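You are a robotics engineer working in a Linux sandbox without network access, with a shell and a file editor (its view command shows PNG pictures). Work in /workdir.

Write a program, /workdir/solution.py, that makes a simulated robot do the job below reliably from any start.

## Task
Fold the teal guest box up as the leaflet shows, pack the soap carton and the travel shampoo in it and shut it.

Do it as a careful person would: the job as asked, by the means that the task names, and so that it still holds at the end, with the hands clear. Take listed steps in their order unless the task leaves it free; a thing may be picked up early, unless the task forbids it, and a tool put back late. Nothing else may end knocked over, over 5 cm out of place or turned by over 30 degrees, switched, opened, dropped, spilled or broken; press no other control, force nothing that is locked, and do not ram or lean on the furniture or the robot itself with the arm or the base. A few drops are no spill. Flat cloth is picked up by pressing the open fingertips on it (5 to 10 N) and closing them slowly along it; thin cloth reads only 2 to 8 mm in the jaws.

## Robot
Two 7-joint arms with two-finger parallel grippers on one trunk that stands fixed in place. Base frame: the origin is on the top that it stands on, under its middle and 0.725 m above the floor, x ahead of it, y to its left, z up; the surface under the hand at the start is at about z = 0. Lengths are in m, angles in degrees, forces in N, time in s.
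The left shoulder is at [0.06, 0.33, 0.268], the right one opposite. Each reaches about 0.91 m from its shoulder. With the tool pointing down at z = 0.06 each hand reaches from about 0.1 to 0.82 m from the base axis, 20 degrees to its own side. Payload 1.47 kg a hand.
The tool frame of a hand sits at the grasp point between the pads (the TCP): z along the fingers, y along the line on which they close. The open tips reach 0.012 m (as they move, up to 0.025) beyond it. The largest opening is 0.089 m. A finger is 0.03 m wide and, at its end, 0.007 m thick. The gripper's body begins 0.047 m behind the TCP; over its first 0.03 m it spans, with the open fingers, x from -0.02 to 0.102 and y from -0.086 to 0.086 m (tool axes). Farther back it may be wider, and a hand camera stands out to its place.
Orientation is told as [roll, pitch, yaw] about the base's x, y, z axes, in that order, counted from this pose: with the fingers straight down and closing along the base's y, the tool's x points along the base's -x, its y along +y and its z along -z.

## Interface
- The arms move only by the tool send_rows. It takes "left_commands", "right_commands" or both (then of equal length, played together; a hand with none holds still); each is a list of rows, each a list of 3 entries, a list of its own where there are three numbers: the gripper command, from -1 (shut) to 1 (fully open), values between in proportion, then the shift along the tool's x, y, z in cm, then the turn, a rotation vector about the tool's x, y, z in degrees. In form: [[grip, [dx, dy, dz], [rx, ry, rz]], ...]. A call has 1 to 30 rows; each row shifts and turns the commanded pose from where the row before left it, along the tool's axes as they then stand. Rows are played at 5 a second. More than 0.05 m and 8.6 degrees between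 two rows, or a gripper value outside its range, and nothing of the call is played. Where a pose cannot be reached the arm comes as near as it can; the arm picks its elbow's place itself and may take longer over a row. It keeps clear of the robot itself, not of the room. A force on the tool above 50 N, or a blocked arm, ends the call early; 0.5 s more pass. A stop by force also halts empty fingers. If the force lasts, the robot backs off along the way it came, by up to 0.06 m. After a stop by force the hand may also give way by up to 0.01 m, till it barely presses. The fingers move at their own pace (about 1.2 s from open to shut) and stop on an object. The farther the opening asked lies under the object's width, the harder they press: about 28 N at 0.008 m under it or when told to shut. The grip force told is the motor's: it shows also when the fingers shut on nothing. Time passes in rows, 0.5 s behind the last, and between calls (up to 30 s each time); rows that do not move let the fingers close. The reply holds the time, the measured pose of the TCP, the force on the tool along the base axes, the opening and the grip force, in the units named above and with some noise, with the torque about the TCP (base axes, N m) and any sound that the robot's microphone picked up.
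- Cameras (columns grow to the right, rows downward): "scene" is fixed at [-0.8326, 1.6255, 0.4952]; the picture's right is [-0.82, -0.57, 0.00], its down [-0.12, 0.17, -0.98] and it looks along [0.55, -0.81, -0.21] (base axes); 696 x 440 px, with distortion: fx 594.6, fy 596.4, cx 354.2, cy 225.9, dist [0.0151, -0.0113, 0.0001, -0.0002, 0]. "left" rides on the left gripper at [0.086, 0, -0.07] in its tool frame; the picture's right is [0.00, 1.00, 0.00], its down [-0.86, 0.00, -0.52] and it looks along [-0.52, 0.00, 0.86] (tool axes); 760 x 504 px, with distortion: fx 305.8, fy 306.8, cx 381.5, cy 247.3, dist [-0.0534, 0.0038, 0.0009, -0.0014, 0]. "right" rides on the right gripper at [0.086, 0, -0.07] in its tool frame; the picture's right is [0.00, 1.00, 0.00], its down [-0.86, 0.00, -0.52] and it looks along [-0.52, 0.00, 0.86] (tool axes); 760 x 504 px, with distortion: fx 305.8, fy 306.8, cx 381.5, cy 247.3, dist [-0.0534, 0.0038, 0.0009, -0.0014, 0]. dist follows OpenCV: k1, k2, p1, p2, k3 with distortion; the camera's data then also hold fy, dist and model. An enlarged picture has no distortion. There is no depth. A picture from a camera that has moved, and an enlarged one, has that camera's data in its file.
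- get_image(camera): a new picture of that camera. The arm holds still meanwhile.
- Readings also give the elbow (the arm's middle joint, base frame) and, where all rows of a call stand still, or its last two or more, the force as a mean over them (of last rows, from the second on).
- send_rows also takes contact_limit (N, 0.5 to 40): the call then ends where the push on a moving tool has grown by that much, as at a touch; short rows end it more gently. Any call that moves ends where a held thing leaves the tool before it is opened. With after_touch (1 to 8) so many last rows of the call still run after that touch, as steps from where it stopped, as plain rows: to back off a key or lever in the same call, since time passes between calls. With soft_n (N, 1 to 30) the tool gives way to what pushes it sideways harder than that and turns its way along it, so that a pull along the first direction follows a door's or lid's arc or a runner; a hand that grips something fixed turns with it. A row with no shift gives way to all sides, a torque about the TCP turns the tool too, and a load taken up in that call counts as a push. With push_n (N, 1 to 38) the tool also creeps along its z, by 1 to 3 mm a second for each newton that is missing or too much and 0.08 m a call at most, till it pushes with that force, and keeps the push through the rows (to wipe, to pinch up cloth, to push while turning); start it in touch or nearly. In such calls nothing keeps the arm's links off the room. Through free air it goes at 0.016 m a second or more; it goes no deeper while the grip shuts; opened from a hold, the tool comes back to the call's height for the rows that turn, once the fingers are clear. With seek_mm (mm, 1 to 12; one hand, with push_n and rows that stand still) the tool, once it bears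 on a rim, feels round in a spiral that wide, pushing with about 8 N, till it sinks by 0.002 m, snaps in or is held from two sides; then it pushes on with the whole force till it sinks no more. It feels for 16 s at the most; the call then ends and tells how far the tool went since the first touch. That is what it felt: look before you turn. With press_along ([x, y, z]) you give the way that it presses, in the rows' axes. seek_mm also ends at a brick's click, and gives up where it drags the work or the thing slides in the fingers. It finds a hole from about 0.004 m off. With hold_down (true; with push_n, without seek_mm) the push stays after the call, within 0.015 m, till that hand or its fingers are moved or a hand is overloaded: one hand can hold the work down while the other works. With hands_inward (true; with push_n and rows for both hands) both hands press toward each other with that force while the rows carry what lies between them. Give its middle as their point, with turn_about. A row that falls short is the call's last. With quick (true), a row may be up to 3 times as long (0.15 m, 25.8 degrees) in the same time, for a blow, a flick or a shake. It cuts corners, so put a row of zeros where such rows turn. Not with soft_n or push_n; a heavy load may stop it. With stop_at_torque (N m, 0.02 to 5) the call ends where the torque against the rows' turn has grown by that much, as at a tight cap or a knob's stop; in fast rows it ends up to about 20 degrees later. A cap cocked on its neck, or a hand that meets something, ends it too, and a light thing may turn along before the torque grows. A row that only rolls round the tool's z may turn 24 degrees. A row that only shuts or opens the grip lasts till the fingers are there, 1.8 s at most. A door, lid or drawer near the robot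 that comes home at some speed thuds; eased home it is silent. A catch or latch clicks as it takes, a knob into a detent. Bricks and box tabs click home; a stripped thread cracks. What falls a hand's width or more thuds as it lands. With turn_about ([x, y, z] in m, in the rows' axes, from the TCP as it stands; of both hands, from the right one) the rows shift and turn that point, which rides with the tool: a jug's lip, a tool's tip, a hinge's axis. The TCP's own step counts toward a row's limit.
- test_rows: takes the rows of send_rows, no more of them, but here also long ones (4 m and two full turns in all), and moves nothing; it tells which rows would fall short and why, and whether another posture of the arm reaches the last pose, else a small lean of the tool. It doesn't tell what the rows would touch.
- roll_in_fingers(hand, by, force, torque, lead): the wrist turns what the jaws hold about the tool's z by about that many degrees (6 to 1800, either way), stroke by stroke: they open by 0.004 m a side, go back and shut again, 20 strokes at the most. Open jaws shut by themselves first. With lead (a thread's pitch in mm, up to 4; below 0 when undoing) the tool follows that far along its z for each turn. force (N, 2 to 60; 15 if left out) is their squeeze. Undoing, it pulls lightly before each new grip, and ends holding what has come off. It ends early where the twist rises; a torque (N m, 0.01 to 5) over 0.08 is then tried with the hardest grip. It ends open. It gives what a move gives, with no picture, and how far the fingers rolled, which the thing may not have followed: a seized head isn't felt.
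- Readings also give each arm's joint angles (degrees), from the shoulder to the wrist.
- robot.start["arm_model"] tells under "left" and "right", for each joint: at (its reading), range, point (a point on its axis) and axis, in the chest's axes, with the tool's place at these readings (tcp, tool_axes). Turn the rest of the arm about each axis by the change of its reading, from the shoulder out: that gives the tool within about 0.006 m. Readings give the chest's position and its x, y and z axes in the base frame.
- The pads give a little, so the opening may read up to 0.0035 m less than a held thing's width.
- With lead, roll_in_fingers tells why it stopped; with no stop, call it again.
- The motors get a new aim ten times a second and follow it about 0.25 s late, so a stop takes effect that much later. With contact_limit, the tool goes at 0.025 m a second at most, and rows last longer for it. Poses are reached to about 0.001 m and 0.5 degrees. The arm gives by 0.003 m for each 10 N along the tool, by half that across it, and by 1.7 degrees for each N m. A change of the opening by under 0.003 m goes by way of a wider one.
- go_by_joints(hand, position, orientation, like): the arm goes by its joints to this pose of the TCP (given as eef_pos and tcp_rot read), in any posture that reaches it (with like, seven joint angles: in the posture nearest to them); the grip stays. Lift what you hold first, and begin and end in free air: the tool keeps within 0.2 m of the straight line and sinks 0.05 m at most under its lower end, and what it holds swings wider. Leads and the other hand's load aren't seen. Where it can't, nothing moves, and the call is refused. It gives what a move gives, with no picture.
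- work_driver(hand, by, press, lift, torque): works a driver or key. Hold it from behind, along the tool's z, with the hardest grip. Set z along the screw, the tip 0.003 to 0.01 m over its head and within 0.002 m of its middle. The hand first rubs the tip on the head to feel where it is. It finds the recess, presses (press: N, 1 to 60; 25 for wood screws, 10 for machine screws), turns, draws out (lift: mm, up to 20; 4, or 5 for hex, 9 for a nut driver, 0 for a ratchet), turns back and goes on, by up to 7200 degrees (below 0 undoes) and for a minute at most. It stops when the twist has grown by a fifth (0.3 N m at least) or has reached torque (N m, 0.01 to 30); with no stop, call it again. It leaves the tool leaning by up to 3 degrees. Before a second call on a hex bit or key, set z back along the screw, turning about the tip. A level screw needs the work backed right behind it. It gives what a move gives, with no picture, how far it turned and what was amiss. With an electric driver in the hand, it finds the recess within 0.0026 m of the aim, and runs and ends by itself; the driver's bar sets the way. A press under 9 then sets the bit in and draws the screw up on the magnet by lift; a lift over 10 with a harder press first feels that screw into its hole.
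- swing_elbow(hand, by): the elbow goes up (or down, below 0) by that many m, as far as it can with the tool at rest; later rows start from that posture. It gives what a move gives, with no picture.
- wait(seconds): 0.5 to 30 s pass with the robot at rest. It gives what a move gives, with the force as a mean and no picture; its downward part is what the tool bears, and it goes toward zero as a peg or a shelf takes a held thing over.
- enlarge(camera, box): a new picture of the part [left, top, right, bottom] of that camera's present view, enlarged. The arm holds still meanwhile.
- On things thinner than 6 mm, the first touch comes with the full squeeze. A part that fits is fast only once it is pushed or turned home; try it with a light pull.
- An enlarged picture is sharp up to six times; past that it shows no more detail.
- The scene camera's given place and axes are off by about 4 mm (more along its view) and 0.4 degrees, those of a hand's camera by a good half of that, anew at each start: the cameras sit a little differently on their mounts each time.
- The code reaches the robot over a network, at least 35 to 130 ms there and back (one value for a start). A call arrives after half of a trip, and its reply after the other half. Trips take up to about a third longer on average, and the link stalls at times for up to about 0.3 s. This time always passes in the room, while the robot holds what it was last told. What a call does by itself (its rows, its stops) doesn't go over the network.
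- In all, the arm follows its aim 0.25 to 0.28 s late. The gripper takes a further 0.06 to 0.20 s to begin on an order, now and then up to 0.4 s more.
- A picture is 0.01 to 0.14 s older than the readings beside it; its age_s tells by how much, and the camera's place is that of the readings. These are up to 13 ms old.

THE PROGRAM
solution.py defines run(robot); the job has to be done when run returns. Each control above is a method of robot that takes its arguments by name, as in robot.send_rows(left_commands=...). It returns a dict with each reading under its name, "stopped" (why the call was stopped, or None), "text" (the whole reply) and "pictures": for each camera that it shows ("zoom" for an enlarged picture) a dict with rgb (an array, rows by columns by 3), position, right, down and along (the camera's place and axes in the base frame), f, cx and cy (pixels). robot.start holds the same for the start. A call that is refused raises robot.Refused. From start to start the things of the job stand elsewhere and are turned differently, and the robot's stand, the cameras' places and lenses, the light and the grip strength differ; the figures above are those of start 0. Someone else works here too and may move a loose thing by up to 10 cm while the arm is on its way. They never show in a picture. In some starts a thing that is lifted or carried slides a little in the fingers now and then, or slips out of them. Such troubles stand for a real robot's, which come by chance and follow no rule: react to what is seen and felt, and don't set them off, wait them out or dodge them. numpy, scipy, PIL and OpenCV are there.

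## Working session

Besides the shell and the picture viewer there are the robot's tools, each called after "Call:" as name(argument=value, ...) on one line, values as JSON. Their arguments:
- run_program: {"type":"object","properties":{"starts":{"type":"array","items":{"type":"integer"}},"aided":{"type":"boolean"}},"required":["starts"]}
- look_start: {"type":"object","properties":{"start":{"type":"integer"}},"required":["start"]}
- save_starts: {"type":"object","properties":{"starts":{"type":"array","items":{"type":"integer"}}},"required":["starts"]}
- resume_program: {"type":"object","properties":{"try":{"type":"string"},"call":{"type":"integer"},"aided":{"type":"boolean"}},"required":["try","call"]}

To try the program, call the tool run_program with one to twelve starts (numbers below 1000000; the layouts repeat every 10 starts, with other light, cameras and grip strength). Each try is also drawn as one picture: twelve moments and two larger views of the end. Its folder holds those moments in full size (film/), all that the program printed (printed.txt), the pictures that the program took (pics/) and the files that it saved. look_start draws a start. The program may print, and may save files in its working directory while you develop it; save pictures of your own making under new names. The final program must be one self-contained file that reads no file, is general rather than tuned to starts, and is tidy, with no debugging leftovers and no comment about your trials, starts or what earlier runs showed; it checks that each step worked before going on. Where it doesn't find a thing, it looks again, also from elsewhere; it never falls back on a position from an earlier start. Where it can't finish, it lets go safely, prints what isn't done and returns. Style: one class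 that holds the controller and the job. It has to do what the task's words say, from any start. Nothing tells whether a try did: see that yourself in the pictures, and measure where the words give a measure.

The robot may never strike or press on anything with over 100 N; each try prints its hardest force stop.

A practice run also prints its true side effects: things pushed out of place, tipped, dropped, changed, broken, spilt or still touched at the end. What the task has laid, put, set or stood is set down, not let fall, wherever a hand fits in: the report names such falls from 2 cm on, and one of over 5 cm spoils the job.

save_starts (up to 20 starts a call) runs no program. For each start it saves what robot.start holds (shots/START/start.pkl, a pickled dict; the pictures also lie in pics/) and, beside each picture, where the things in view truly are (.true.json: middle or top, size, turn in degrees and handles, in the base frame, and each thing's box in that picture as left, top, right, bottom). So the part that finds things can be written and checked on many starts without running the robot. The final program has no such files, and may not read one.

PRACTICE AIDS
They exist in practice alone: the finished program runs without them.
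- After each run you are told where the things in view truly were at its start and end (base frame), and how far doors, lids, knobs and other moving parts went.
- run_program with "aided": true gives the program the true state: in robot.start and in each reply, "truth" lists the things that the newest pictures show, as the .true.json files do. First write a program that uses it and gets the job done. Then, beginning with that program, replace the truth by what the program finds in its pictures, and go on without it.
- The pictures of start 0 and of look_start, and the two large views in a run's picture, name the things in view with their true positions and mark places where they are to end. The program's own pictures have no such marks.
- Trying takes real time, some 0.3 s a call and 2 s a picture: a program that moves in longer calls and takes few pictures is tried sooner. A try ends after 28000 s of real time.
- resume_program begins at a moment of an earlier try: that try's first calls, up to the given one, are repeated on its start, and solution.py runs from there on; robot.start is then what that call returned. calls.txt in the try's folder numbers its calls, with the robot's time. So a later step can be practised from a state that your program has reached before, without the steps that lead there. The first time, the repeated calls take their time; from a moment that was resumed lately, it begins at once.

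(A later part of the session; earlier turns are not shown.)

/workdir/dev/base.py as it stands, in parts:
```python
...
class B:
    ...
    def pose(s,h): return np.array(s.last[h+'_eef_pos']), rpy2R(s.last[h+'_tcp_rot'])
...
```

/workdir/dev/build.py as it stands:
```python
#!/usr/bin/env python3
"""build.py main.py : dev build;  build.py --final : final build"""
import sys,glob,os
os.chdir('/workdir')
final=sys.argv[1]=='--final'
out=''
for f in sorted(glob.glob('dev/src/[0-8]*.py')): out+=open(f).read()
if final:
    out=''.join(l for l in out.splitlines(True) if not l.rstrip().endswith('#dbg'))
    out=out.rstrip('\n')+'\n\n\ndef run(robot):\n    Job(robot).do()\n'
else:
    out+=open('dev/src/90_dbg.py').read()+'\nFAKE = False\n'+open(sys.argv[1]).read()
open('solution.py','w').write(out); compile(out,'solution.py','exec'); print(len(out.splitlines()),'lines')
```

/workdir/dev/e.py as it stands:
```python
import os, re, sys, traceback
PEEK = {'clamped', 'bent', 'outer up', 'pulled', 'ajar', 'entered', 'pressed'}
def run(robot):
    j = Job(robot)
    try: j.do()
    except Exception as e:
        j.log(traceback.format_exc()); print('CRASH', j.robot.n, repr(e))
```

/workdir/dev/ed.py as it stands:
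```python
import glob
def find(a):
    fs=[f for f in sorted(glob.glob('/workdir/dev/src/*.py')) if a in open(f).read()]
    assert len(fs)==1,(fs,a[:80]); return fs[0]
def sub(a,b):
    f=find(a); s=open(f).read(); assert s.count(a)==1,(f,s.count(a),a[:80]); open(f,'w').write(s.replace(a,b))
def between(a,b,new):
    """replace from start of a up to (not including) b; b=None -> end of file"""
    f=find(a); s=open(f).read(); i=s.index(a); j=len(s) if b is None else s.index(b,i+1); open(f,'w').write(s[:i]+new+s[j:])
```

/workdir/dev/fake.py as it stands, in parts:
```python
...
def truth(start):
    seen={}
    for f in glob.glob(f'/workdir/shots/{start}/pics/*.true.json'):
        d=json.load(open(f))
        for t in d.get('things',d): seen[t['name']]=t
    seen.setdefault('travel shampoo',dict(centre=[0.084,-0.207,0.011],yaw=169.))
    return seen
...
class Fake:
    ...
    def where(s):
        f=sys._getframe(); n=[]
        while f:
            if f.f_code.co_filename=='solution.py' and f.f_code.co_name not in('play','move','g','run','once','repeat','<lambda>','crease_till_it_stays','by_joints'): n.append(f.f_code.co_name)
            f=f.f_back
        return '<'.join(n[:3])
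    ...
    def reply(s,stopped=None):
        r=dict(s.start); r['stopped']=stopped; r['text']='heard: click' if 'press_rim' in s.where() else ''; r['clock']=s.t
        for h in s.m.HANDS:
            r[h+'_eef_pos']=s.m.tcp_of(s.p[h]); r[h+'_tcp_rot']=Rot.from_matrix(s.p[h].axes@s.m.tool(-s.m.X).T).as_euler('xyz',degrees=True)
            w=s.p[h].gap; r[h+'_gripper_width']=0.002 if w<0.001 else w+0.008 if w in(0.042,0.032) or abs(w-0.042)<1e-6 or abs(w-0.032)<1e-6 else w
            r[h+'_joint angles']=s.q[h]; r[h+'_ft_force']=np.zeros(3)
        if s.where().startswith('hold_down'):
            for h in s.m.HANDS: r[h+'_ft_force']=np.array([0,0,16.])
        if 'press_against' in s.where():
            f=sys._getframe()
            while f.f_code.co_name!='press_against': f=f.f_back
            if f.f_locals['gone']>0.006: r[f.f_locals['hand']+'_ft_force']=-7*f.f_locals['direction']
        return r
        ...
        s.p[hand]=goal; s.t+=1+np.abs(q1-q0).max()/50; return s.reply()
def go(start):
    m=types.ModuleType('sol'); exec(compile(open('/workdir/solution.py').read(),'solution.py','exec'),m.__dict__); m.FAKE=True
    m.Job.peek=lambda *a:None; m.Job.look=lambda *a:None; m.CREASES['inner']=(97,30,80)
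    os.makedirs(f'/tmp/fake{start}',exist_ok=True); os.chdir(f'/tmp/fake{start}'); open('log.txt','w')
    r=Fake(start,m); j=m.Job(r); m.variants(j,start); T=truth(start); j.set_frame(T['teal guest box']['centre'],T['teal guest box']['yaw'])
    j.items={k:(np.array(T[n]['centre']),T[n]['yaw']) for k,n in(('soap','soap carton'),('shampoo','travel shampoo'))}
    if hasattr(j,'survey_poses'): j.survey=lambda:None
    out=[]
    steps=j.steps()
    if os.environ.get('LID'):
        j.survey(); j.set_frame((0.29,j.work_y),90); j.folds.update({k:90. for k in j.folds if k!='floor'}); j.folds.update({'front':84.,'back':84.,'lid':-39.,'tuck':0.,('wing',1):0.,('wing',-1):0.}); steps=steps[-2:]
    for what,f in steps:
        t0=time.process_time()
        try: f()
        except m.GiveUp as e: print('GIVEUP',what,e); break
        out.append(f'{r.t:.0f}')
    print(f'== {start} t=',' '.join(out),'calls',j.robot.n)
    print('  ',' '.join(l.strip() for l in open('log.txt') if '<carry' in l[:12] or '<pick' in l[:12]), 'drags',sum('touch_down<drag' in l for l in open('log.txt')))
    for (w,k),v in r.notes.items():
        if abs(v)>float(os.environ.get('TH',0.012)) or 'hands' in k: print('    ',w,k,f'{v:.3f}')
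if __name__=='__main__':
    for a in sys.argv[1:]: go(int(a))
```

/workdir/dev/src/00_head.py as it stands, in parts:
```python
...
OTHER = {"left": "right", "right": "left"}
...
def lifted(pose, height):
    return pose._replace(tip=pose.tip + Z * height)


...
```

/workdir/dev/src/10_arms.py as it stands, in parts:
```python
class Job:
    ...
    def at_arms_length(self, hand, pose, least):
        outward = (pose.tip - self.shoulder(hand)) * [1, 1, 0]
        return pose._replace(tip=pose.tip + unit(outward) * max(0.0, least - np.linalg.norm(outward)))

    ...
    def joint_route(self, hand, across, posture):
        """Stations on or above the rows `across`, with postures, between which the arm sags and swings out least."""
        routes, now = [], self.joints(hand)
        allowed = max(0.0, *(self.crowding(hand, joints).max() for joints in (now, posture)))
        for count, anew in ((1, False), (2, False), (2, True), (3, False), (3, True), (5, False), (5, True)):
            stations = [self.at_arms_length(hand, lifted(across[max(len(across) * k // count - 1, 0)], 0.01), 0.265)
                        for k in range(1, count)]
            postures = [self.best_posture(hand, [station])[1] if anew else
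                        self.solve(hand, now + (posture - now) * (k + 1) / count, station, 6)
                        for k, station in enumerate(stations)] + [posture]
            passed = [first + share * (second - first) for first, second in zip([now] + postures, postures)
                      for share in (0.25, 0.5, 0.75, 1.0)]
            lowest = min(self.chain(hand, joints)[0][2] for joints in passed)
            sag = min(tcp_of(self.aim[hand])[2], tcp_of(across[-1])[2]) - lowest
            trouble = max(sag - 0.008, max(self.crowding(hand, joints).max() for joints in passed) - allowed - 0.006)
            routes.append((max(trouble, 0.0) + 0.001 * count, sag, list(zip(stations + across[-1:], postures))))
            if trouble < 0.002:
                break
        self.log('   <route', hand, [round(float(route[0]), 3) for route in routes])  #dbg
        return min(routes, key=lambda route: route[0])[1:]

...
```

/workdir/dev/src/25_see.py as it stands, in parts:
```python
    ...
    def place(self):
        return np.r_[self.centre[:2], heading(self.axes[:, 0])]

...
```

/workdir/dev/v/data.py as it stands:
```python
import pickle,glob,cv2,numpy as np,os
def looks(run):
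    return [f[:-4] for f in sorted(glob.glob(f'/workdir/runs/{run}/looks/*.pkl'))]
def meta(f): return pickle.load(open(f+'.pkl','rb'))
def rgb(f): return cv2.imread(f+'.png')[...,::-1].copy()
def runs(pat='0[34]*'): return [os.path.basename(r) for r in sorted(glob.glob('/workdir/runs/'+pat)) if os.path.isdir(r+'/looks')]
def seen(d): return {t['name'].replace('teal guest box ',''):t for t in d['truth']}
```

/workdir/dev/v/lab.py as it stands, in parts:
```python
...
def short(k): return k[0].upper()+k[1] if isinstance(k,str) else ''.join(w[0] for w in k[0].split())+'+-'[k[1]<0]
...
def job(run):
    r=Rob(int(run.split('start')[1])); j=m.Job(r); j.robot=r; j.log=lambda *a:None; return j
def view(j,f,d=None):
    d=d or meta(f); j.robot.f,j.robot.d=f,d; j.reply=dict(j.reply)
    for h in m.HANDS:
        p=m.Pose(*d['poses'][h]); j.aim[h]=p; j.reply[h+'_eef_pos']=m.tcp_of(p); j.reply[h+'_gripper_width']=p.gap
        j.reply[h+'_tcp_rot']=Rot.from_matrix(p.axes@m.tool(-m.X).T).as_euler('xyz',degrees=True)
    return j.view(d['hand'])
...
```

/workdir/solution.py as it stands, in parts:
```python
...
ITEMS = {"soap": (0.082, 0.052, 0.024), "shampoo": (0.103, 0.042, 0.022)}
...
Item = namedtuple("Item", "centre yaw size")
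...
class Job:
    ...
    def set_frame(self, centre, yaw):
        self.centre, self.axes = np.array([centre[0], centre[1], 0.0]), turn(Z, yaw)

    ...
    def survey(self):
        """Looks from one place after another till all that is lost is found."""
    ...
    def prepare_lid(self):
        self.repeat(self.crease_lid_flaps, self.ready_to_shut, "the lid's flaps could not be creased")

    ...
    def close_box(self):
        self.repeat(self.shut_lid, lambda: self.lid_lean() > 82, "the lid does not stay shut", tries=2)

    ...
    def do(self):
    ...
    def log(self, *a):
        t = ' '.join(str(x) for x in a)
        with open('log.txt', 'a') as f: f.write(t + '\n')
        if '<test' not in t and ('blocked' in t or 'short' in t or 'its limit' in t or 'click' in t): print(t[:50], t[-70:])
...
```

```bash
cd /workdir/dev; python3 - <<'EOF'
s=open('fake.py').read()
i=s.index('def go(start):')
s=s[:i]+'''def go(start):
    m=types.ModuleType('sol'); exec(compile(open('/workdir/solution.py').read(),'solution.py','exec'),m.__dict__); m.FAKE=True
    T=truth(start); J=m.Job; J.peek=lambda *a:None; J.view=lambda s,h:h; J.slid_in_fingers=lambda *a:0.0
    bad=[int(x) for x in os.environ.get('BAD','').split()]; count=[0]
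    def look(s,v):
        count[0]+=1; s.log('   look',count[0],r.where())
        if count[0] in bad: return False
        s.last_seen=dict(s.folds); return True
    def find_box(s,v):
        if s.centre is None: s.set_frame(T['teal guest box']['centre'],T['teal guest box']['yaw'])
        return True
    def find_item(s,v,k):
        t=T[dict(soap='soap carton',shampoo='travel shampoo')[k]]
        if k not in s.items: s.items[k]=m.Item(np.array(t['centre']),t['yaw'],m.ITEMS[k])
        return True
    J.look,J.find_box,J.find_item=look,find_box,find_item
    os.makedirs(f'/tmp/fake{start}',exist_ok=True); os.chdir(f'/tmp/fake{start}'); open('log.txt','w')
    r=Fake(start,m); j=m.Job(r); j.note=lambda *a:None; j.truth={}; t0=time.process_time()
    out=[]; log=j.log
    def mylog(*a):
        if 'DONE' in str(a[0]): out.append(f'{r.t:.0f}')
        log(*a)
    j.log=mylog
    if os.environ.get('LID'):
        j.survey(); j.unsure=False; j.set_frame((0.29,j.work_y),90); j.folds.update({k:90. for k in j.folds if k!='floor'}); j.folds.update({'front':84.,'back':84.,'lid':-39.,'tuck':0.,('wing',1):0.,('wing',-1):0.}); j.prepare_lid(); j.close_box()
    else: j.do()
    print(f'== {start} t=',' '.join(out),'calls',j.robot.n,'looks',count[0],f'cpu {time.process_time()-t0:.0f}')
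    print('  ',' '.join(l.strip() for l in open('log.txt') if '<carry' in l[:12] or '<pick' in l[:12]), 'drags',sum('touch_down<drag' in l for l in open('log.txt')))
    for (w,k),v in r.notes.items():
        if abs(v)>float(os.environ.get('TH',0.012)) or 'hands' in k: print('    ',w,k,f'{v:.3f}')
if __name__=='__main__':
    for a in sys.argv[1:]: go(int(a))
'''
s=s.replace("w+0.008 if w in(0.042,0.032) or abs(w-0.042)<1e-6 or abs(w-0.032)<1e-6 else w","w+0.008 if abs(w-0.042)<1e-6 or abs(w-0.032)<1e-6 else w")
s=s.replace("not in('play','move','g','run','once','repeat','<lambda>','crease_till_it_stays','by_joints')","not in('play','move','g','run','once','repeat','<lambda>','<listcomp>','crease_till_it_stays','crease_once','step','by_joints','confirm')")
s=s.replace("if s.where().startswith('hold_down'):","if s.where().startswith(('hold_down','press_on')):")
open('fake.py','w').write(s)
EOF
cd /workdir; python3 dev/build.py dev/e.py; (TH=0.008 python3 dev/fake.py 0 2 4 6 8 > /tmp/f0.txt 2>&1 &  TH=0.008 python3 dev/fake.py 1 3 5 7 9 > /tmp/f1.txt 2>&1; wait); cat /tmp/f0.txt /tmp/f1.txt | grep -v "click" | cut -c1-220
```

```text
1916 lines
The box is folded, packed and shut.
== 0 t= 20 44 174 247 419 521 584 673 701 calls 348 looks 43 cpu 13
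   <pick shampoo right 1 0 <carry left -0.011599999999999989 22 <carry left 0.0088 4 <pick soap left 1 0 <pick shampoo right 1 0 drags 1
     travel<survey<find_things r crowd0 0.009
     travel<pick<move_away r crowd0 0.010
     travel<fold_flap<raise_a_handle r crowd0 0.051
     travel<fold_flap<raise_a_handle r crowd1 0.017
     lever<fold_flap<raise_a_handle hands -dist -0.012
     fold_flap<raise_a_handle<crease_front_wall hands -dist -0.010
     fold_flap<raise_a_handle<crease_front_wall r miss 0.011
     fold_flap<raise_a_handle<crease_front_wall r crowd1 0.015
     rise<carry<raise_a_handle r crowd1 0.017
     rise<travel<park r crowd0 0.031
     travel<park<make_room r crowd0 0.052
     sweep_front_ear<crease_front_ears<do hands -dist -0.013
     travel<pinch<raise_back r crowd1 0.010
     crease_lid_flaps<prepare_lid<do r crowd0 0.011
The box is folded, packed and shut.
== 2 t= 16 38 87 160 344 446 522 604 632 calls 321 looks 38 cpu 11
   <pick soap right 1 -15 <carry left 0.0085 5 <pick soap right 1 0 <pick shampoo left 1 30 <pick shampoo left 1 0 drags 0
     travel<pick<move_away r crowd0 0.013
     travel<hold_down<pin_for r crowd0 0.026
     travel<hold_down<pin_for r crowd1 0.011
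     fold_flap<raise_a_handle<crease_front_wall l crowd8 0.016
     fold_flap<raise_a_handle<crease_front_wall hands -dist -0.008
     sweep_front_ear<crease_front_ears<do hands -dist -0.013
     travel<pinch<raise_back r crowd1 0.011
     travel<bring_over<put_in_box r crowd0 0.009
     crease_lid_flaps<prepare_lid<do r crowd0 0.011
The box is folded, packed and shut.
== 4 t= 20 46 85 160 345 447 520 608 636 calls 353 looks 38 cpu 11
   <pick shampoo right 1 -52 <carry left 0.007000000000000001 10 <pick soap left 1 -15 <pick soap left 1 0 <pick shampoo right 1 0 drags 0
     sweep_front_ear<crease_front_ears<do hands -dist -0.013
     travel<pinch<raise_back r crowd1 0.010
     crease_lid_flaps<prepare_lid<do r crowd0 0.011
The box is folded, packed and shut.
== 6 t= 22 42 83 160 343 445 520 602 630 calls 326 looks 38 cpu 11
   <pick soap left 1 30 <carry left 0.007600000000000001 8 <pick soap left 1 0 <pick shampoo right 1 -15 <pick shampoo right 1 0 drags 0
     fold_flap<raise_a_handle<crease_front_wall hands -dist -0.015
     sweep_front_ear<crease_front_ears<do hands -dist -0.013
     travel<pinch<raise_back l crowd1 0.010
     travel<bring_over<put_in_box l crowd0 0.008
     crease_lid_flaps<prepare_lid<do l crowd0 0.011
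The box is folded, packed and shut.
== 8 t= 17 39 159 228 397 498 568 650 678 calls 353 looks 42 cpu 11
   <pick soap left 1 15 <carry left -0.011300000000000046 21 <carry left 0.0088 4 <pick soap left 1 0 <pick shampoo right 1 30 <pick shampoo right 1 0 drags 0
     travel<fold_flap<raise_a_handle l crowd0 0.026
     lever<fold_flap<raise_a_handle hands -dist -0.012
     fold_flap<raise_a_handle<crease_front_wall hands -dist -0.010
     sweep_front_ear<crease_front_ears<do hands -dist -0.013
     travel<pinch<raise_back l crowd1 0.011
     travel<bring_over<put_in_box l crowd0 0.009
     crease_lid_flaps<prepare_lid<do l crowd0 0.011
The box is folded, packed and shut.
== 1 t= 16 40 93 162 349 451 508 590 618 calls 310 looks 39 cpu 11
   <pick soap left -1 0 <carry left 0.0085 5 <pick soap left 1 0 <pick shampoo left 1 0 drags 1
     travel<survey<find_things r crowd0 0.009
     travel<hold_down<pin_for hands -dist -0.015
     fold_flap<raise_a_handle<crease_front_wall hands -dist -0.009
     sweep_front_ear<crease_front_ears<do hands -dist -0.013
     travel<fold_flap<crease_side_flaps l dip 0.020
     travel<pinch<raise_back r crowd1 0.010
     rise<travel<bring_over l crowd9 0.009
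     rise<travel<travel l crowd9 0.012
     travel<travel<bring_over l crowd9 0.008
     travel<travel<bring_over l dip 0.123
     crease_lid_flaps<prepare_lid<do r crowd0 0.011
The box is folded, packed and shut.
== 3 t= 21 47 171 241 409 511 557 639 667 calls 336 looks 41 cpu 12
   <pick soap right -1 0 <carry left -0.011300000000000004 21 <carry left 0.0088 4 <pick soap right 1 0 <pick shampoo right 1 0 drags 0
     travel<survey<find_things l crowd0 0.008
     travel<fold_flap<raise_a_handle l crowd0 0.014
     lever<fold_flap<raise_a_handle hands -dist -0.013
     fold_flap<raise_a_handle<crease_front_wall hands -dist -0.011
     sweep_front_ear<crease_front_ears<do hands -dist -0.013
     travel<pinch<raise_back l crowd1 0.010
     crease_lid_flaps<prepare_lid<do l crowd0 0.011
The box is folded, packed and shut.
== 5 t= 18 45 164 234 403 505 552 635 663 calls 332 looks 41 cpu 12
   <pick shampoo right -1 0 <carry left -0.011300000000000004 21 <carry left 0.0088 4 <pick soap right 1 0 <pick shampoo right 1 0 drags 0
     sweep_front_ear<crease_front_ears<do hands -dist -0.013
     travel<pinch<raise_back l crowd1 0.011
     crease_lid_flaps<prepare_lid<do l crowd0 0.011
The box is folded, packed and shut.
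== 7 t= 19 40 83 152 335 433 504 587 615 calls 302 looks 38 cpu 10
   <pick soap right 1 30 <carry left 0.0088 4 <pick soap right 1 0 <pick shampoo left 1 -15 <pick shampoo left 1 0 drags 0
     sweep_front_ear<crease_front_ears<do hands -dist -0.013
     pinch<crease_lid_flaps<prepare_lid hands -dist -0.016
     set_gap<grip_card<pinch hands -dist -0.016
     set_gap<let_go<crease_lid_flaps hands -dist -0.016
The box is folded, packed and shut.
== 9 t= 18 42 130 200 385 487 540 622 650 calls 323 looks 43 cpu 11
   <pick soap left 1 0 <carry left 0.0082 6 <pick soap left 1 0 <pick shampoo left 1 0 drags 3
     fold_flap<raise_a_handle<crease_front_wall hands -dist -0.009
     sweep_front_ear<crease_front_ears<do hands -dist -0.013
     travel<pinch<raise_back r crowd1 0.011
     crease_lid_flaps<prepare_lid<do r crowd0 0.011
```

```bash
cd /workdir; grep -n -E "raise_a_handle|route|look|refused" /tmp/fake0/log.txt | sed -n 1,60p | cut -c1-230; ls runs | tr '\n' ' ' | tail -c 1500
```

```text
1:   <route right [0.002]
6:   <route left [0.001]
9:   <route right [0.001]
19:   <route right [0.001]
30:   look 1 release<put_aside<move_away
32:[22 46s] travel<drag<raise_a_handle l p=[0.202 0.143 0.102] b=[ 20.  125.  101.9] e=[0. 0. 0.]/0 F=[0. 0. 0.] w=89.0 j=[ 54 -41  -2 171  -2  50  99] 
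33:   look 2 check_box<drag<raise_a_handle
34:[23 47s] drag<raise_a_handle<repeat l p=[0.202 0.143 0.012] b=[ 20.  125.   11.9] e=[0. 0. 0.]/0 F=[0. 0. 0.] w=89.0 j=[ 55 -17  -3 176  -2  21  99] 
35:[24 49s] touch_down<drag<raise_a_handle l p=[ 0.202  0.143 -0.003] b=[ 20. 125.  -3.] e=[0. 0. 0.]/0 F=[0. 0. 0.] w=89.0 j=[ 55 -11  -3 176  -2  15  99] 
36:[25 52s] drag<raise_a_handle<repeat l p=[ 0.202  0.099 -0.008] b=[ 63.9 128.8  -8. ] e=[0. 0. 0.]/0 F=[0. 0. 0.] w=89.0 j=[ 58  -3   0 169   0  14 103] 
37:[26 53s] rise<drag<raise_a_handle l p=[0.202 0.099 0.1  ] b=[ 34.1 126.2 100. ] e=[0. 0. 0.]/0 F=[0. 0. 0.] w=89.0 j=[ 58 -30   0 165   0  45 103] 
38:   look 3 drag<raise_a_handle<crease_front_wall
40:[28 56s] travel<fold_flap<raise_a_handle r p=[ 0.29  -0.345  0.1  ] b=[468.8 252.3 100. ] e=[0. 0. 0.]/0 F=[0. 0. 0.] w=2.0 j=[ -36  -52   36  169   32   60 -119] 
41:   <route right [0.034, 0.035, 0.029, 0.05, 0.033, 0.063, 0.035]
44:   look 4 check_box<fold_flap<raise_a_handle
50:[36 73s] fold_flap<raise_a_handle<repeat r p=[ 0.152 -0.027  0.006] b=[163.8  88.    6. ] e=[0. 0. 0.]/0 F=[0. 0. 0.] w=2.0 j=[ 73  -3   0 160   0  23 168] 
56:[42 85s] lever<fold_flap<raise_a_handle r p=[0.156 0.01  0.041] b=[126.4  88.   40.6] e=[ 0. -0.  0.]/0 F=[0. 0. 0.] w=2.0 j=[ 76  -9  -2 163   8  14 162] 
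57:[43 87s] lever<fold_flap<raise_a_handle r p=[ 0.152 -0.031  0.038] b=[167.8  88.   38. ] e=[0. 0. 0.]/0 F=[0. 0. 0.] w=2.0 j=[ 72 -11   1 160   0  30 168] 
58:[44 88s] fold_flap<raise_a_handle<repeat r p=[ 0.152 -0.027  0.006] b=[163.8  88.    6. ] e=[0. 0. 0.]/0 F=[0. 0. 0.] w=2.0 j=[ 72  -3   1 160   0  23 168] 
59:[45 91s] fold_flap<raise_a_handle<repeat r p=[0.159 0.045 0.027] b=[92.  88.  26.8] e=[ 0. -0.  0.]/0 F=[0. 0. 0.] w=2.0 j=[132   5 -47 151 122   4  60] 
60:[46 92s] fold_flap<raise_a_handle<repeat r p=[0.158 0.034 0.029] b=[102.9  88.   28.7] e=[ 0. -0.  0.]/0 F=[0. 0. 0.] w=2.0 j=[132   2 -46 153 112   1  69] 
61:[47 94s] fold_flap<raise_a_handle<repeat r p=[ 0.152 -0.027  0.076] b=[163.8  88.   76. ] e=[0. 0. 0.]/0 F=[0. 0. 0.] w=2.0 CROWD1=0.015 j=[ 66 -17   7 158   3  39 166] 
62:   look 5 fold_flap<raise_a_handle<crease_front_wall
63:[48 95s] rise<carry<raise_a_handle l p=[0.165 0.118 0.08 ] b=[18.5 88.  80. ] e=[ 0.  0. -0.]/0 F=[0. 0. 0.] w=2.0 j=[ 52 -39  14 172  12  48 145] 
64:[49 96s] rise<carry<raise_a_handle r p=[ 0.152 -0.027  0.08 ] b=[163.8  88.   80. ] e=[0. 0. 0.]/0 F=[0. 0. 0.] w=2.0 CROWD1=0.017 j=[ 66 -18   7 158   3  40 166] 
67:   <route right [0.023, 0.037, 0.022, 0.046, 0.023, 0.049, 0.019]
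74:   <route left [0.001]
77:   look 6 check_box<pinch<carry
78:[59 113s] pinch<carry<raise_a_handle l p=[0.155 0.038 0.023] b=[98.7 85.  22.7] e=[0. 0. 0.]/0 F=[0. 0. 0.] w=60.0 j=[  78    9   -1  139   -9   56 -101] 
80:[61 122s] carry<raise_a_handle<repeat l p=[0.207 0.112 0.026] b=[ 20.4 129.9  26. ] e=[0. 0. 0.]/0 F=[0. 0. 0.] w=2.0 j=[ 54 -19   2 170   1  28 -14] 
81:[62 126s] carry<raise_a_handle<repeat l p=[0.105 0.114 0.025] b=[28.1 28.6 25. ] e=[0. 0. 0.]/0 F=[0. 0. 0.] w=2.0 j=[ 60 -31  27 177  25  34  62] 
83:[64 129s] let_go<carry<raise_a_handle l p=[0.105 0.114 0.085] b=[88.5 85.  85. ] e=[0. 0. 0.]/0 F=[0. 0. 0.] w=50.0 j=[ 60 -47  23 174  21  53  63] 
84:   look 7 carry<raise_a_handle<crease_front_wall
88:   look 8 check_box<fold_flap<raise_a_handle
95:[74 147s] fold_flap<crease_once<raise_a_handle r p=[0.328 0.045 0.006] b=[  20.  -137.6    6. ] e=[ 0. -0.  0.]/0 F=[0. 0. 0.] w=2.0 j=[ 13  24  41 129 -28  35  75] 
103:[82 162s] fold_flap<crease_once<raise_a_handle r p=[0.328 0.045 0.006] b=[  20.  -137.6    6. ] e=[ 0. -0.  0.]/0 F=[0. 0. 0.] w=2.0 j=[ 13  24  41 129 -28  35  75] 
104:[83 169s] fold_flap<crease_once<raise_a_handle r p=[ 0.226 -0.053  0.008] b=[-78.  -36.4   7.8] e=[-0. -0.  0.]/0 F=[0. 0. 0.] w=2.0 j=[ -4   4  56 152  12  34  43] 
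105:[84 172s] fold_flap<crease_once<raise_a_handle r p=[0.264 0.045 0.038] b=[ 20.  -74.4  38.4] e=[-0. -0.  0.]/0 F=[0. 0. 0.] w=2.0 j=[  6  16  54 136 -18  37  73] 
106:[85 174s] fold_flap<crease_once<raise_a_handle r p=[0.328 0.045 0.076] b=[  20.  -137.6   76. ] e=[-0. -0.  0.]/0 F=[0. 0. 0.] w=2.0 j=[  2  15  53 128 -17  44  67] 
107:   look 9 fold_flap<raise_a_handle<crease_front_wall
116:   look 10 check_box<pinch<carry
123:   look 11 carry<crease_front_ears<do
127:   <route right [0.016, 0.008, 0.002]
130:   look 12 check_box<pinch<sweep_front_ear
141:   look 13 sweep_front_ear<crease_front_ears<do
143:   <route right [0.022, 0.016, 0.002]
148:   look 14 check_box<pinch<sweep_front_ear
153:   <route right [0.001]
163:   look 15 sweep_front_ear<crease_front_ears<do
166:   look 16 check_box<fold_flap<crease_side_flaps
178:   look 17 fold_flap<crease_side_flaps<do
180:   look 18 check_box<fold_flap<crease_side_flaps
199:   look 19 fold_flap<crease_side_flaps<do
208:   look 20 crease_rim<crease_side_flaps<do
211:   look 21 check_box<fold_flap<crease_side_flaps
213:   <route left [0.001]
231:   look 22 fold_flap<crease_side_flaps<do
233:   look 23 check_box<fold_flap<crease_side_flaps
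252:   look 24 fold_flap<crease_side_flaps<do
261:   look 25 crease_rim<crease_side_flaps<do
002_start3 003_start3 004_start1 005_start1 006_start1 007_start1 008_start1 009_start1 010_start1 011_start1 012_start1 013_start1 014_start5 015_start0 015_start4 015_start6 015_start9 016_start15 016_start25 016_start35 016_start5 017_start1 018_start1 019_start1 020_start1 021_start1 021_start11 021_start21 021_start31 021_start41 021_start51 022_start1 023_start1 024_start1 025_start1 026_start1 027_start1 028_start1 029_start7 030_start7 031_start7 032_start7 033_start7 034_start0 034_start1 034_start17 034_start2 034_start27 034_start3 034_start4 034_start6 034_start7 034_start9 035_start17 035_start27 035_start37 035_start7 036_start0 036_start1 036_start17 036_start2 036_start27 036_start37 036_start4 036_start5 036_start6 036_start7 036_start8 036_start9 037_start1 037_start12 037_start17 037_start2 037_start27 037_start37 037_start4 037_start47 037_start57 037_start6 037_start7 037_start9 038_start1 038_start11 038_start12 038_start17 038_start2 038_start22 038_start27 038_start37 038_start4 038_start6 038_start7 038_start9 039_start1 039_start11 039_start12 039_start17 039_start2 039_start22 039_start27 039_start37 039_start4 039_start6 039_start7 040_start1 040_start17 040_start2 040_start22 040_start27 040_start3 040_start37 040_start4 040_start6 040_start7 040_start9 
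```

```bash
cd /workdir/dev; python3 - <<'EOF'
from ed import *
sub('''        for count, anew in ((1, False), (2, False), (2, True), (3, False), (3, True), (5, False), (5, True)):
            stations = [self.at_arms_length(hand, lifted(across[max(len(across) * k // count - 1, 0)], 0.01), 0.265)
                        for k in range(1, count)]
''','''        for count, anew, reach in ((1, False, 0.265), (2, False, 0.265), (2, True, 0.265), (3, False, 0.265), (3, True, 0.265),
                                   (2, True, 0.33), (3, True, 0.33), (5, False, 0.265), (5, True, 0.265), (5, True, 0.31)):
            stations = [self.at_arms_length(hand, lifted(across[max(len(across) * k // count - 1, 0)], 0.01), reach)
                        for k in range(1, count)]
            if reach > 0.3 and any(np.linalg.norm(pose.tip - self.aim[OTHER[hand]].tip) < 0.2 for pose in stations):
                continue
''')
EOF
cd /workdir; python3 dev/build.py dev/e.py; (TH=0.012 python3 dev/fake.py 0 2 8 > /tmp/f0.txt 2>&1 &  TH=0.012 python3 dev/fake.py 1 3  > /tmp/f1.txt 2>&1; wait); cat /tmp/f0.txt /tmp/f1.txt | grep -v "click" | cut -c1-220; grep -h "<route" /tmp/fake[0238]/log.txt /tmp/fake1/log.txt | awk 'NF>5'
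```

```text
1919 lines
The box is folded, packed and shut.
== 0 t= 20 44 170 244 416 517 578 667 694 calls 342 looks 43 cpu 12
   <pick shampoo right 1 0 <carry left -0.011599999999999989 22 <carry left 0.0088 4 <pick soap left 1 0 <pick shampoo right 1 0 drags 1
     travel<fold_flap<raise_a_handle r crowd0 0.023
     travel<fold_flap<raise_a_handle r crowd1 0.017
     lever<fold_flap<raise_a_handle hands -dist -0.012
     fold_flap<raise_a_handle<crease_front_wall hands -dist -0.010
     fold_flap<raise_a_handle<crease_front_wall r crowd1 0.015
     rise<carry<raise_a_handle r crowd1 0.017
     rise<travel<park r crowd0 0.031
     travel<park<make_room r crowd0 0.033
     sweep_front_ear<crease_front_ears<do hands -dist -0.013
The box is folded, packed and shut.
== 2 t= 16 38 87 160 344 446 522 604 632 calls 321 looks 38 cpu 11
   <pick soap right 1 -15 <carry left 0.0085 5 <pick soap right 1 0 <pick shampoo left 1 30 <pick shampoo left 1 0 drags 0
     travel<pick<move_away r crowd0 0.013
     travel<hold_down<pin_for r crowd0 0.026
     fold_flap<raise_a_handle<crease_front_wall l crowd8 0.016
     fold_flap<raise_a_handle<crease_front_wall hands -dist -0.008
     sweep_front_ear<crease_front_ears<do hands -dist -0.013
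The box is folded, packed and shut.
== 8 t= 17 39 156 226 394 496 565 647 675 calls 351 looks 42 cpu 12
   <pick soap left 1 15 <carry left -0.011300000000000046 21 <carry left 0.0088 4 <pick soap left 1 0 <pick shampoo right 1 30 <pick shampoo right 1 0 drags 0
     lever<fold_flap<raise_a_handle hands -dist -0.012
     fold_flap<raise_a_handle<crease_front_wall hands -dist -0.010
     sweep_front_ear<crease_front_ears<do hands -dist -0.013
The box is folded, packed and shut.
== 1 t= 16 40 93 162 349 451 508 590 618 calls 310 looks 39 cpu 12
   <pick soap left -1 0 <carry left 0.0085 5 <pick soap left 1 0 <pick shampoo left 1 0 drags 1
     travel<hold_down<pin_for hands -dist -0.015
     fold_flap<raise_a_handle<crease_front_wall hands -dist -0.009
     sweep_front_ear<crease_front_ears<do hands -dist -0.013
     travel<fold_flap<crease_side_flaps l dip 0.020
     rise<travel<travel l crowd9 0.012
     travel<travel<bring_over l dip 0.123
The box is folded, packed and shut.
== 3 t= 21 47 168 238 406 508 554 636 664 calls 333 looks 41 cpu 12
   <pick soap right -1 0 <carry left -0.011300000000000004 21 <carry left 0.0088 4 <pick soap right 1 0 <pick shampoo right 1 0 drags 0
     lever<fold_flap<raise_a_handle hands -dist -0.013
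     fold_flap<raise_a_handle<crease_front_wall hands -dist -0.011
     sweep_front_ear<crease_front_ears<do hands -dist -0.013
   <route right [0.034, 0.035, 0.029, 0.05, 0.033, 0.002]
   <route right [0.023, 0.037, 0.022, 0.046, 0.023, 0.002]
   <route right [0.017, 0.027, 0.02, 0.023, 0.007, 0.002]
   <route right [0.032, 0.032, 0.013, 0.034, 0.003]
   <route right [0.03, 0.078, 0.047, 0.074, 0.022, 0.085, 0.025]
   <route right [0.037, 0.056, 0.021, 0.052, 0.003]
   <route right [0.015, 0.026, 0.019, 0.022, 0.005]
   <route right [0.031, 0.031, 0.011, 0.033, 0.003]
   <route left [0.048, 0.07, 0.03, 0.066, 0.021, 0.003]
   <route left [0.051, 0.068, 0.036, 0.076, 0.003]
   <route left [0.017, 0.04, 0.011, 0.04, 0.006, 0.051, 0.005]
   <route left [0.027, 0.056, 0.037, 0.07, 0.034, 0.01, 0.008, 0.073, 0.026, 0.017]
   <route left [0.017, 0.04, 0.012, 0.04, 0.007, 0.051, 0.005]
   <route left [0.015, 0.025, 0.019, 0.022, 0.005]
   <route left [0.031, 0.031, 0.011, 0.033, 0.003]
   <route left [0.075, 0.08, 0.081, 0.099, 0.082, 0.082, 0.083, 0.097, 0.084, 0.086]
   <route left [0.122, 0.119, 0.121, 0.134, 0.122, 0.126, 0.127, 0.131, 0.124, 0.129]
```

```bash
cd /workdir; grep -n -E "put_in_box|put_aside|route|pick" /tmp/fake1/log.txt | tail -32 | cut -c1-200
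```

```text
286:[234 452s] travel<pick<pack_one l p=[0.29  0.113 0.103] b=[ 88.   0. 103.] e=[ 0.  0. -0.]/0 F=[0. 0. 0.] w=78.0 j=[ -3 -29  48 155  28  48 112] 
287:   <route left [0.001]
288:[235 458s] by_joints<travel<pick l p=[0.182 0.525 0.1  ] b=[500. 108. 100.] e=[0. 0. 0.]/0 F=[0. 0. 0.] w=78.0 j=[ -82  -47   28  171   25   55 -167] 
289:[236 459s] travel<pick<pack_one l p=[0.182 0.525 0.091] b=[500. 108.  91.] e=[0. 0. 0.]/0 F=[0. 0. 0.] w=78.0 j=[ -82  -45   29  172   26   53 -167] 
290:[237 460s] pick<pack_one<repeat l p=[0.182 0.525 0.056] b=[500. 108.  56.] e=[0. 0. 0.]/0 F=[0. 0. 0.] w=78.0 j=[ -82  -37   32  174   29   42 -167] 
291:[238 463s] pick<pack_one<repeat l p=[0.182 0.525 0.011] b=[500. 108.  11.] e=[0. 0. 0.]/0 F=[0. 0. 0.] w=78.0 j=[ -83  -22   36  176   31   25 -168] 
292:[239 465s] set_gap<pick<pack_one l p=[0.182 0.525 0.011] b=[500. 108.  11.] e=[0. 0. 0.]/0 F=[0. 0. 0.] w=50.0 j=[ -83  -25   35  176   31   28 -168] 
293:[240 466s] pick<pack_one<repeat l p=[0.182 0.525 0.061] b=[500. 108.  61.] e=[0. 0. 0.]/0 F=[0. 0. 0.] w=50.0 j=[ -82  -40   31  174   28   46 -167] 
294:   <route right [0.001]
297:   <route left [0.001]
299:   look 27 put_in_box<pack_one<pack
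300:[244 475s] put_in_box<pack_one<repeat l p=[0.288 0.054 0.083] b=[29.   1.5 82.9] e=[0. 0. 0.]/0 F=[0. 0. 0.] w=50.0 j=[ 50 -10   0 150   0  40  50] 
301:[245 478s] touch_down<put_in_box<pack_one l p=[0.288 0.054 0.009] b=[29.   1.5  8.9] e=[0. 0. 0.]/0 F=[0. 0. 0.] w=50.0 j=[ 50   3   0 152   0  25  50] 
302:[246 480s] set_gap<release<put_in_box l p=[0.288 0.054 0.009] b=[29.   1.5  8.9] e=[0. 0. 0.]/0 F=[0. 0. 0.] w=58.0 j=[ 50   4   0 152   0  24  50] 
303:[247 481s] rise<release<put_in_box l p=[0.288 0.054 0.1  ] b=[ 29.    1.5 100. ] e=[0. 0. 0.]/0 F=[0. 0. 0.] w=58.0 j=[ 50 -12   0 149   0  43  50] 
304:   look 28 release<put_in_box<pack_one
308:   <pick shampoo left 1 0
309:[250 486s] travel<pick<pack_one l p=[0.102 0.669 0.091] b=[644. 188.  91.] e=[0. 0. 0.]/0 F=[0. 0. 0.] w=68.0 j=[-25 -25 -59 151 -30  46  52] 
310:[251 488s] pick<pack_one<repeat l p=[0.102 0.669 0.056] b=[644. 188.  56.] e=[0. 0. 0.]/0 F=[0. 0. 0.] w=68.0 j=[-20 -17 -67 153 -27  37  49] 
311:[252 490s] pick<pack_one<repeat l p=[0.102 0.669 0.011] b=[644. 188.  11.] e=[0. 0. 0.]/0 F=[0. 0. 0.] w=68.0 j=[  24   -3 -109  155   -8   24   35] 
312:[253 492s] set_gap<pick<pack_one l p=[0.102 0.669 0.011] b=[644. 188.  11.] e=[0. 0. 0.]/0 F=[0. 0. 0.] w=40.0 j=[  23    1 -106  155    1   25   28] 
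313:[254 493s] pick<pack_one<repeat l p=[0.102 0.669 0.061] b=[644. 188.  61.] e=[ 0.  0. -0.]/0 F=[0. 0. 0.] w=40.0 j=[  35   21 -115  153   30   40    7] 
315:   <route left [0.075, 0.08, 0.081, 0.099, 0.082, 0.082, 0.083, 0.097, 0.084, 0.086]
317:   <route left [0.122, 0.119, 0.121, 0.134, 0.122, 0.126, 0.127, 0.131, 0.124, 0.129]
321:   look 29 put_in_box<pack_one<pack
322:[260 502s] put_in_box<pack_one<repeat l p=[ 0.288 -0.009  0.083] b=[-34.    1.5  82.9] e=[0. 0. 0.]/0 F=[0. 0. 0.] w=40.0 j=[ 56  -1   0 140   0  41  56] 
323:[261 506s] touch_down<put_in_box<pack_one l p=[ 0.288 -0.009  0.009] b=[-34.    1.5   8.9] e=[0. 0. 0.]/0 F=[0. 0. 0.] w=40.0 j=[ 56  10   0 142   0  28  56] 
324:[262 507s] set_gap<release<put_in_box l p=[ 0.288 -0.009  0.009] b=[-34.    1.5   8.9] e=[0. 0. 0.]/0 F=[0. 0. 0.] w=48.0 j=[ 56  11   0 142   0  28  56] 
325:[263 508s] rise<release<put_in_box l p=[ 0.288 -0.009  0.1  ] b=[-34.    1.5 100. ] e=[0. 0. 0.]/0 F=[0. 0. 0.] w=48.0 j=[ 56  -3   0 139   0  44  56] 
326:   look 30 release<put_in_box<pack_one
342:   <route right [0.001]
365:   <route right [0.001]
```

```bash
cd /workdir; cat > /tmp/badrun.sh <<'EOF'
#!/bin/bash
# $1 start, rest: bad looks
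s=$1; shift
for b in "$@"; do
  out=$(BAD="$b" TH=0.02 python3 /workdir/dev/fake.py $s 2>&1)
  echo "bad $b [$(grep "look ${b%% *} " /tmp/fake$s/log.txt | cut -c9-70)] $(echo "$out" | grep -E "^==|Stopped|Error|Trace" | cut -c1-170 | tr '\n' ' ') $(echo "$out" | grep -E "^     " | grep -v -E "sweep_front_ear<|hands -dist -0.01[0-9]|bring_over l" | tr -s ' ' | tr '\n' ';' | cut -c1-260)"
done
EOF
chmod +x /tmp/badrun.sh; (/tmp/badrun.sh 7 $(seq 1 2 38) > /tmp/f0.txt & /tmp/badrun.sh 6 $(seq 2 2 38) > /tmp/f1.txt; wait); cat /tmp/f0.txt /tmp/f1.txt
```

```text
bad 1 [1 release<put_aside<move_away] == 7 t= 19 40 83 152 335 433 504 587 615 calls 302 looks 38 cpu 10  
bad 3 [3 fold_flap<raise_a_handle<crease_front_wall] == 7 t= 19 40 100 163 348 446 517 600 628 calls 305 looks 38 cpu 11  
bad 5 [5 carry<crease_front_ears<do] == 7 t= 19 40 83 164 349 446 518 601 629 calls 306 looks 38 cpu 11  
bad 7 [7 sweep_front_ear<crease_front_ears<do] == 7 t= 19 40 83 164 348 448 519 602 630 calls 306 looks 38 cpu 11  
bad 9 [9 sweep_front_ear<crease_front_ears<do] == 7 t= 19 40 83 167 351 451 522 605 633 calls 308 looks 38 cpu 11  
bad 11 [11 fold_flap<crease_side_flaps<do] == 7 t= 19 40 83 152 352 450 521 603 631 calls 308 looks 38 cpu 10  
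bad 13 [13 fold_flap<crease_side_flaps<do] == 7 t= 19 40 83 152 361 460 531 614 642 calls 314 looks 38 cpu 11  
bad 15 [15 check_box<fold_flap<crease_side_flaps] == 7 t= 19 40 83 152 350 448 519 602 630 calls 308 looks 39 cpu 11  
bad 17 [17 check_box<fold_flap<crease_side_flaps] == 7 t= 19 40 83 152 354 452 523 606 634 calls 310 looks 39 cpu 11  
bad 19 [19 crease_rim<crease_side_flaps<do] == 7 t= 19 40 83 152 349 446 517 601 628 calls 309 looks 38 cpu 10  
bad 21 [21 check_box<pinch<raise_back] == 7 t= 19 40 83 152 335 469 540 623 651 calls 314 looks 40 cpu 10  
bad 23 [23 lock_side<lock_walls<set_up_walls] == 7 t= 19 40 83 152 335 445 519 599 627 calls 308 looks 38 cpu 10  
bad 25 [25 put_in_box<pack_one<pack] == 7 t= 19 40 83 152 335 433 504 587 615 calls 302 looks 38 cpu 10  
bad 27 [27 release<put_aside<pack_one] == 7 t= 19 40 83 152 335 433 504 587 615 calls 302 looks 38 cpu 10  
bad 29 [29 release<put_in_box<pack_one] == 7 t= 19 40 83 152 335 433 504 587 615 calls 302 looks 38 cpu 10  
bad 31 [31 sweep_wing<crease_wing<crease_lid_flaps] == 7 t= 19 40 83 152 335 433 504 620 648 calls 315 looks 39 cpu 10  
bad 33 [33 sweep_wing<crease_wing<crease_lid_flaps] == 7 t= 19 40 83 152 335 433 504 628 656 calls 321 looks 40 cpu 11  
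bad 35 [35 crease_lid_flaps<prepare_lid<do] == 7 t= 19 40 83 152 335 433 504 598 624 calls 307 looks 38 cpu 11  
bad 37 [37 shut_lid<close_box<do] == 7 t= 19 40 83 152 335 433 504 587 646 calls 315 looks 40 cpu 11  
bad 2 [2 check_box<fold_flap<raise_a_handle] == 6 t= 22 42 100 175 358 460 535 617 645 calls 333 looks 39 cpu 12  
bad 4 [4 check_box<pinch<carry] == 6 t= 22 42 83 185 368 469 545 627 655 calls 336 looks 39 cpu 13  
bad 6 [6 check_box<pinch<sweep_front_ear] == 6 t= 22 42 83 177 360 461 537 619 647 calls 334 looks 39 cpu 12  
bad 8 [8 check_box<pinch<sweep_front_ear] == 6 t= 22 42 83 177 361 463 538 620 648 calls 334 looks 39 cpu 12  
bad 10 [10 check_box<fold_flap<crease_side_flaps] == 6 t= 22 42 83 160 368 469 545 627 655 calls 339 looks 39 cpu 12  
bad 12 [12 check_box<fold_flap<crease_side_flaps] == 6 t= 22 42 83 160 367 469 545 627 654 calls 339 looks 39 cpu 11  
bad 14 [14 crease_rim<crease_side_flaps<do] == 6 t= 22 42 83 160 354 455 531 613 641 calls 333 looks 38 cpu 12  
bad 16 [16 fold_flap<crease_side_flaps<do] == 6 t= 22 42 83 160 363 465 541 623 651 calls 335 looks 38 cpu 11  
bad 18 [18 fold_flap<crease_side_flaps<do] == 6 t= 22 42 83 160 370 471 547 629 657 calls 340 looks 38 cpu 11  
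bad 20 [20 check_box<pinch<raise_back] == 6 t= 22 42 83 160 343 474 549 631 659 calls 337 looks 39 cpu 11  
bad 22 [22 lock_side<lock_walls<set_up_walls] == 6 t= 22 42 83 160 343 457 532 614 642 calls 332 looks 38 cpu 11  
bad 24 [24 lock_walls<set_up_walls<do] == 6 t= 22 42 83 160 343 462 535 617 645 calls 332 looks 38 cpu 11  
bad 26 [26 release<put_in_box<pack_one] == 6 t= 22 42 83 160 343 445 520 602 630 calls 326 looks 38 cpu 11  
bad 28 [28 put_in_box<pack_one<pack] == 6 t= 22 42 83 160 343 445 520 602 630 calls 326 looks 38 cpu 11  
bad 30 [30 overview<crease_lid_flaps<prepare_lid] == 6 t= 22 42 83 160 343 445 520 621 649 calls 336 looks 39 cpu 11  
bad 32 [32 check_box<pinch<crease_lid_flaps] == 6 t= 22 42 83 160 343 445 520 635 663 calls 341 looks 40 cpu 12  
bad 34 [34 check_box<pinch<crease_lid_flaps] == 6 t= 22 42 83 160 343 445 520 650 678 calls 348 looks 41 cpu 13  
bad 36 [36 check_box<shut_lid<close_box] == 6 t= 22 42 83 160 343 445 520 602 646 calls 335 looks 39 cpu 12  
bad 38 [38 shut_lid<close_box<do] == 6 t= 22 42 83 160 343 445 520 602 644 calls 333 looks 38 cpu 12  
```

```bash
cd /workdir/dev; cat > v/t2.py <<'EOF'
import sys; sys.path[:0]=['/workdir/dev/v']
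from lab import *
from multiprocessing import Pool
PEEK={'survey','pushed','swept','raised','clamped','bent','beside','outer up','shut','pulled','pressed','tuck','ajar','bending','entered','released'}
def one(r):
    j=job(r); L=looks(r); F=[f for f in L if meta(f)['tag']=='survey']; out=[]
    V=[view(j,f) for f in F]; t=time.process_time(); ok=j.find_box(V); t1=time.process_time()-t
    T=truth(meta(F[-1]))[0]; e=(j.place()-T)*[1000,1000,1]; t=time.process_time(); its=[j.find_item(V,k) for k in m.ITEMS]
    out.append(f'{r} n={len(V)} find_box {ok} {e} {t1:.1f}s items {its} {time.process_time()-t:.1f}s')
    prev=meta(F[-1]); rej=[]; n=0; ts=[]
    for f in L:
        d=meta(f)
        if d['tag'] in PEEK: continue
        j.centre,j.axes,j.folds=d['centre'].copy(),d['axes'],dict(d['folds'])
        before=truth(prev)[1]; before={k:before[k] if abs(before[k]-j.folds[k])>1e-6 else j.folds[k] for k in before}
        j.locked=[s for s in(1,-1) if before['inner',s]>80 and before['rim',s]>80 and before['outer',s]>80]
        j.last_seen=before; prev=d; got=[]; j.dbg_look=lambda *a:got.append(a); v=view(j,f,d); n+=1
        if not j.look(v):
            t=time.process_time(); ok=j.find_box([v]); t=time.process_time()-t
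            T,Fo,S=truth(d); e=(j.place()-T)*[1000,1000,1]
            out.append(f"    REJ {f[-3:]} {d['tag']} {got[0]} -> {ok} {t:.1f}s {e} "+' '.join(f'{short(k)}{j.folds[k]-Fo[k]:+.0f}({Fo[k]:.0f})' for k in S if abs(j.folds[k]-Fo[k])>6))
    return '\n'.join(out)+f'\n    {n} looks'
if __name__=='__main__':
    R=sum((runs(a+'*') for a in sys.argv[1:]),[])
    for o in Pool(2).imap(one,R): print(o)
EOF
timeout 560 python3 v/t2.py 040 2>&1 | cut -c1-220
```

```text
040_start1 n=5 find_box True [-0.5761  1.0519 -0.4268] 1.1s items [np.True_, np.True_] 0.7s
    50 looks
040_start17 n=4 find_box True [ 0.7841  0.0003 -0.5526] 0.9s items [np.True_, np.True_] 0.6s
    45 looks
040_start2 n=5 find_box True [-2.0197 -0.1391  0.1299] 1.1s items [np.True_, np.True_] 0.8s
    REJ 405 held (np.int64(22), 48, np.int64(49)) -> False 2.4s [0. 0. 0.] 
    52 looks
040_start22 n=5 find_box True [-0.5898 -0.0401 -0.0036] 1.1s items [np.True_, np.True_] 0.7s
    REJ 349 held (np.int64(24), 46, np.int64(46)) -> False 2.4s [0. 0. 0.] 
    47 looks
040_start27 n=4 find_box True [-0.7888 -0.6061 -0.5047] 0.9s items [np.True_, np.True_] 0.6s
    45 looks
040_start3 n=5 find_box True [ 0.3776 -1.3319 -0.3195] 1.1s items [np.True_, np.True_] 0.8s
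    46 looks
040_start37 n=4 find_box True [-0.5987 -0.0382 -0.2395] 0.9s items [np.True_, np.True_] 0.6s
    REJ 388 shut_lid (np.int64(18), 24, np.int64(81)) -> False 2.5s [ -1. -26.   0.] Li+18(74) Tu+102(-12)
    45 looks
040_start4 n=5 find_box True [-1.5203 -0.1824 -0.3687] 1.1s items [np.True_, np.True_] 0.9s
    REJ 344 lock_side (np.int64(31), 85, np.int64(96)) -> False 3.9s [-3. -1.  1.] r++53(-4) i+-63(77)
    REJ 359 lock_side (np.int64(13), 62, np.int64(51)) -> False 4.0s [-0.0096  0.724   0.    ] r++79(11) o++53(37)
    REJ 366 check_box<pinch (np.int64(18), 61, np.int64(79)) -> False 3.8s [-9. -1.  0.] Ba+46(43)
    REJ 392 lock_side (np.int64(10), 52, np.int64(51)) -> False 3.9s [-5.      1.1948 -0.    ] r++74(16) o++27(63) fe++8(87)
    REJ 407 lock_side (np.int64(13), 51, np.int64(49)) -> False 3.8s [ 1.     -1.0056 -0.    ] r++74(16) o++29(61)
    REJ 414 check_box<pinch (np.int64(12), 51, np.int64(64)) -> False 3.7s [-8.  0. -0.] o++9(52) Ba+47(44)
    REJ 420 check_box<pinch (np.int64(46), 159, np.int64(129)) -> False 3.7s [10. 34. -3.] Li-6(-44) i--9(24) r++14(0) i+-35(119) be++27(60) o--9(30) o++42(9)
    36 looks
040_start6 n=5 find_box True [-1.5213 -0.0579  0.2541] 1.1s items [np.True_, np.True_] 0.8s
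    REJ 032 held (np.int64(19), 55, np.int64(53)) -> False 3.8s [0. 0. 0.] 
    48 looks
040_start7 n=4 find_box True [-0.3547 -0.3088 -0.6311] 0.9s items [np.True_, np.True_] 0.6s
    45 looks
040_start9 n=5 find_box True [ 1.2573  0.3192 -0.2453] 1.0s items [np.True_, np.True_] 0.7s
    REJ 283 lock_side (np.int64(19), 84, np.int64(99)) -> False 3.8s [-3. -2.  1.] r++53(-4) o+-25(51) i+-63(78) be--8(92)
    REJ 299 lock_side (np.int64(14), 66, np.int64(52)) -> False 3.9s [ 3.0153 -0.7078 -2.    ] r++72(18) o++27(63)
    REJ 308 check_box<pinch (np.int64(21), 79, np.int64(62)) -> False 3.9s [-7. -1.  0.] o++12(52) i++8(78) Ba+45(43)
    REJ 314 check_box<pinch (np.int64(38), 118, np.int64(136)) -> False 4.0s [ 8. 35. -3.] Li-6(-44) i--9(23) i+-32(109) be++28(59) o--10(33) o++42(10)
    34 looks
```

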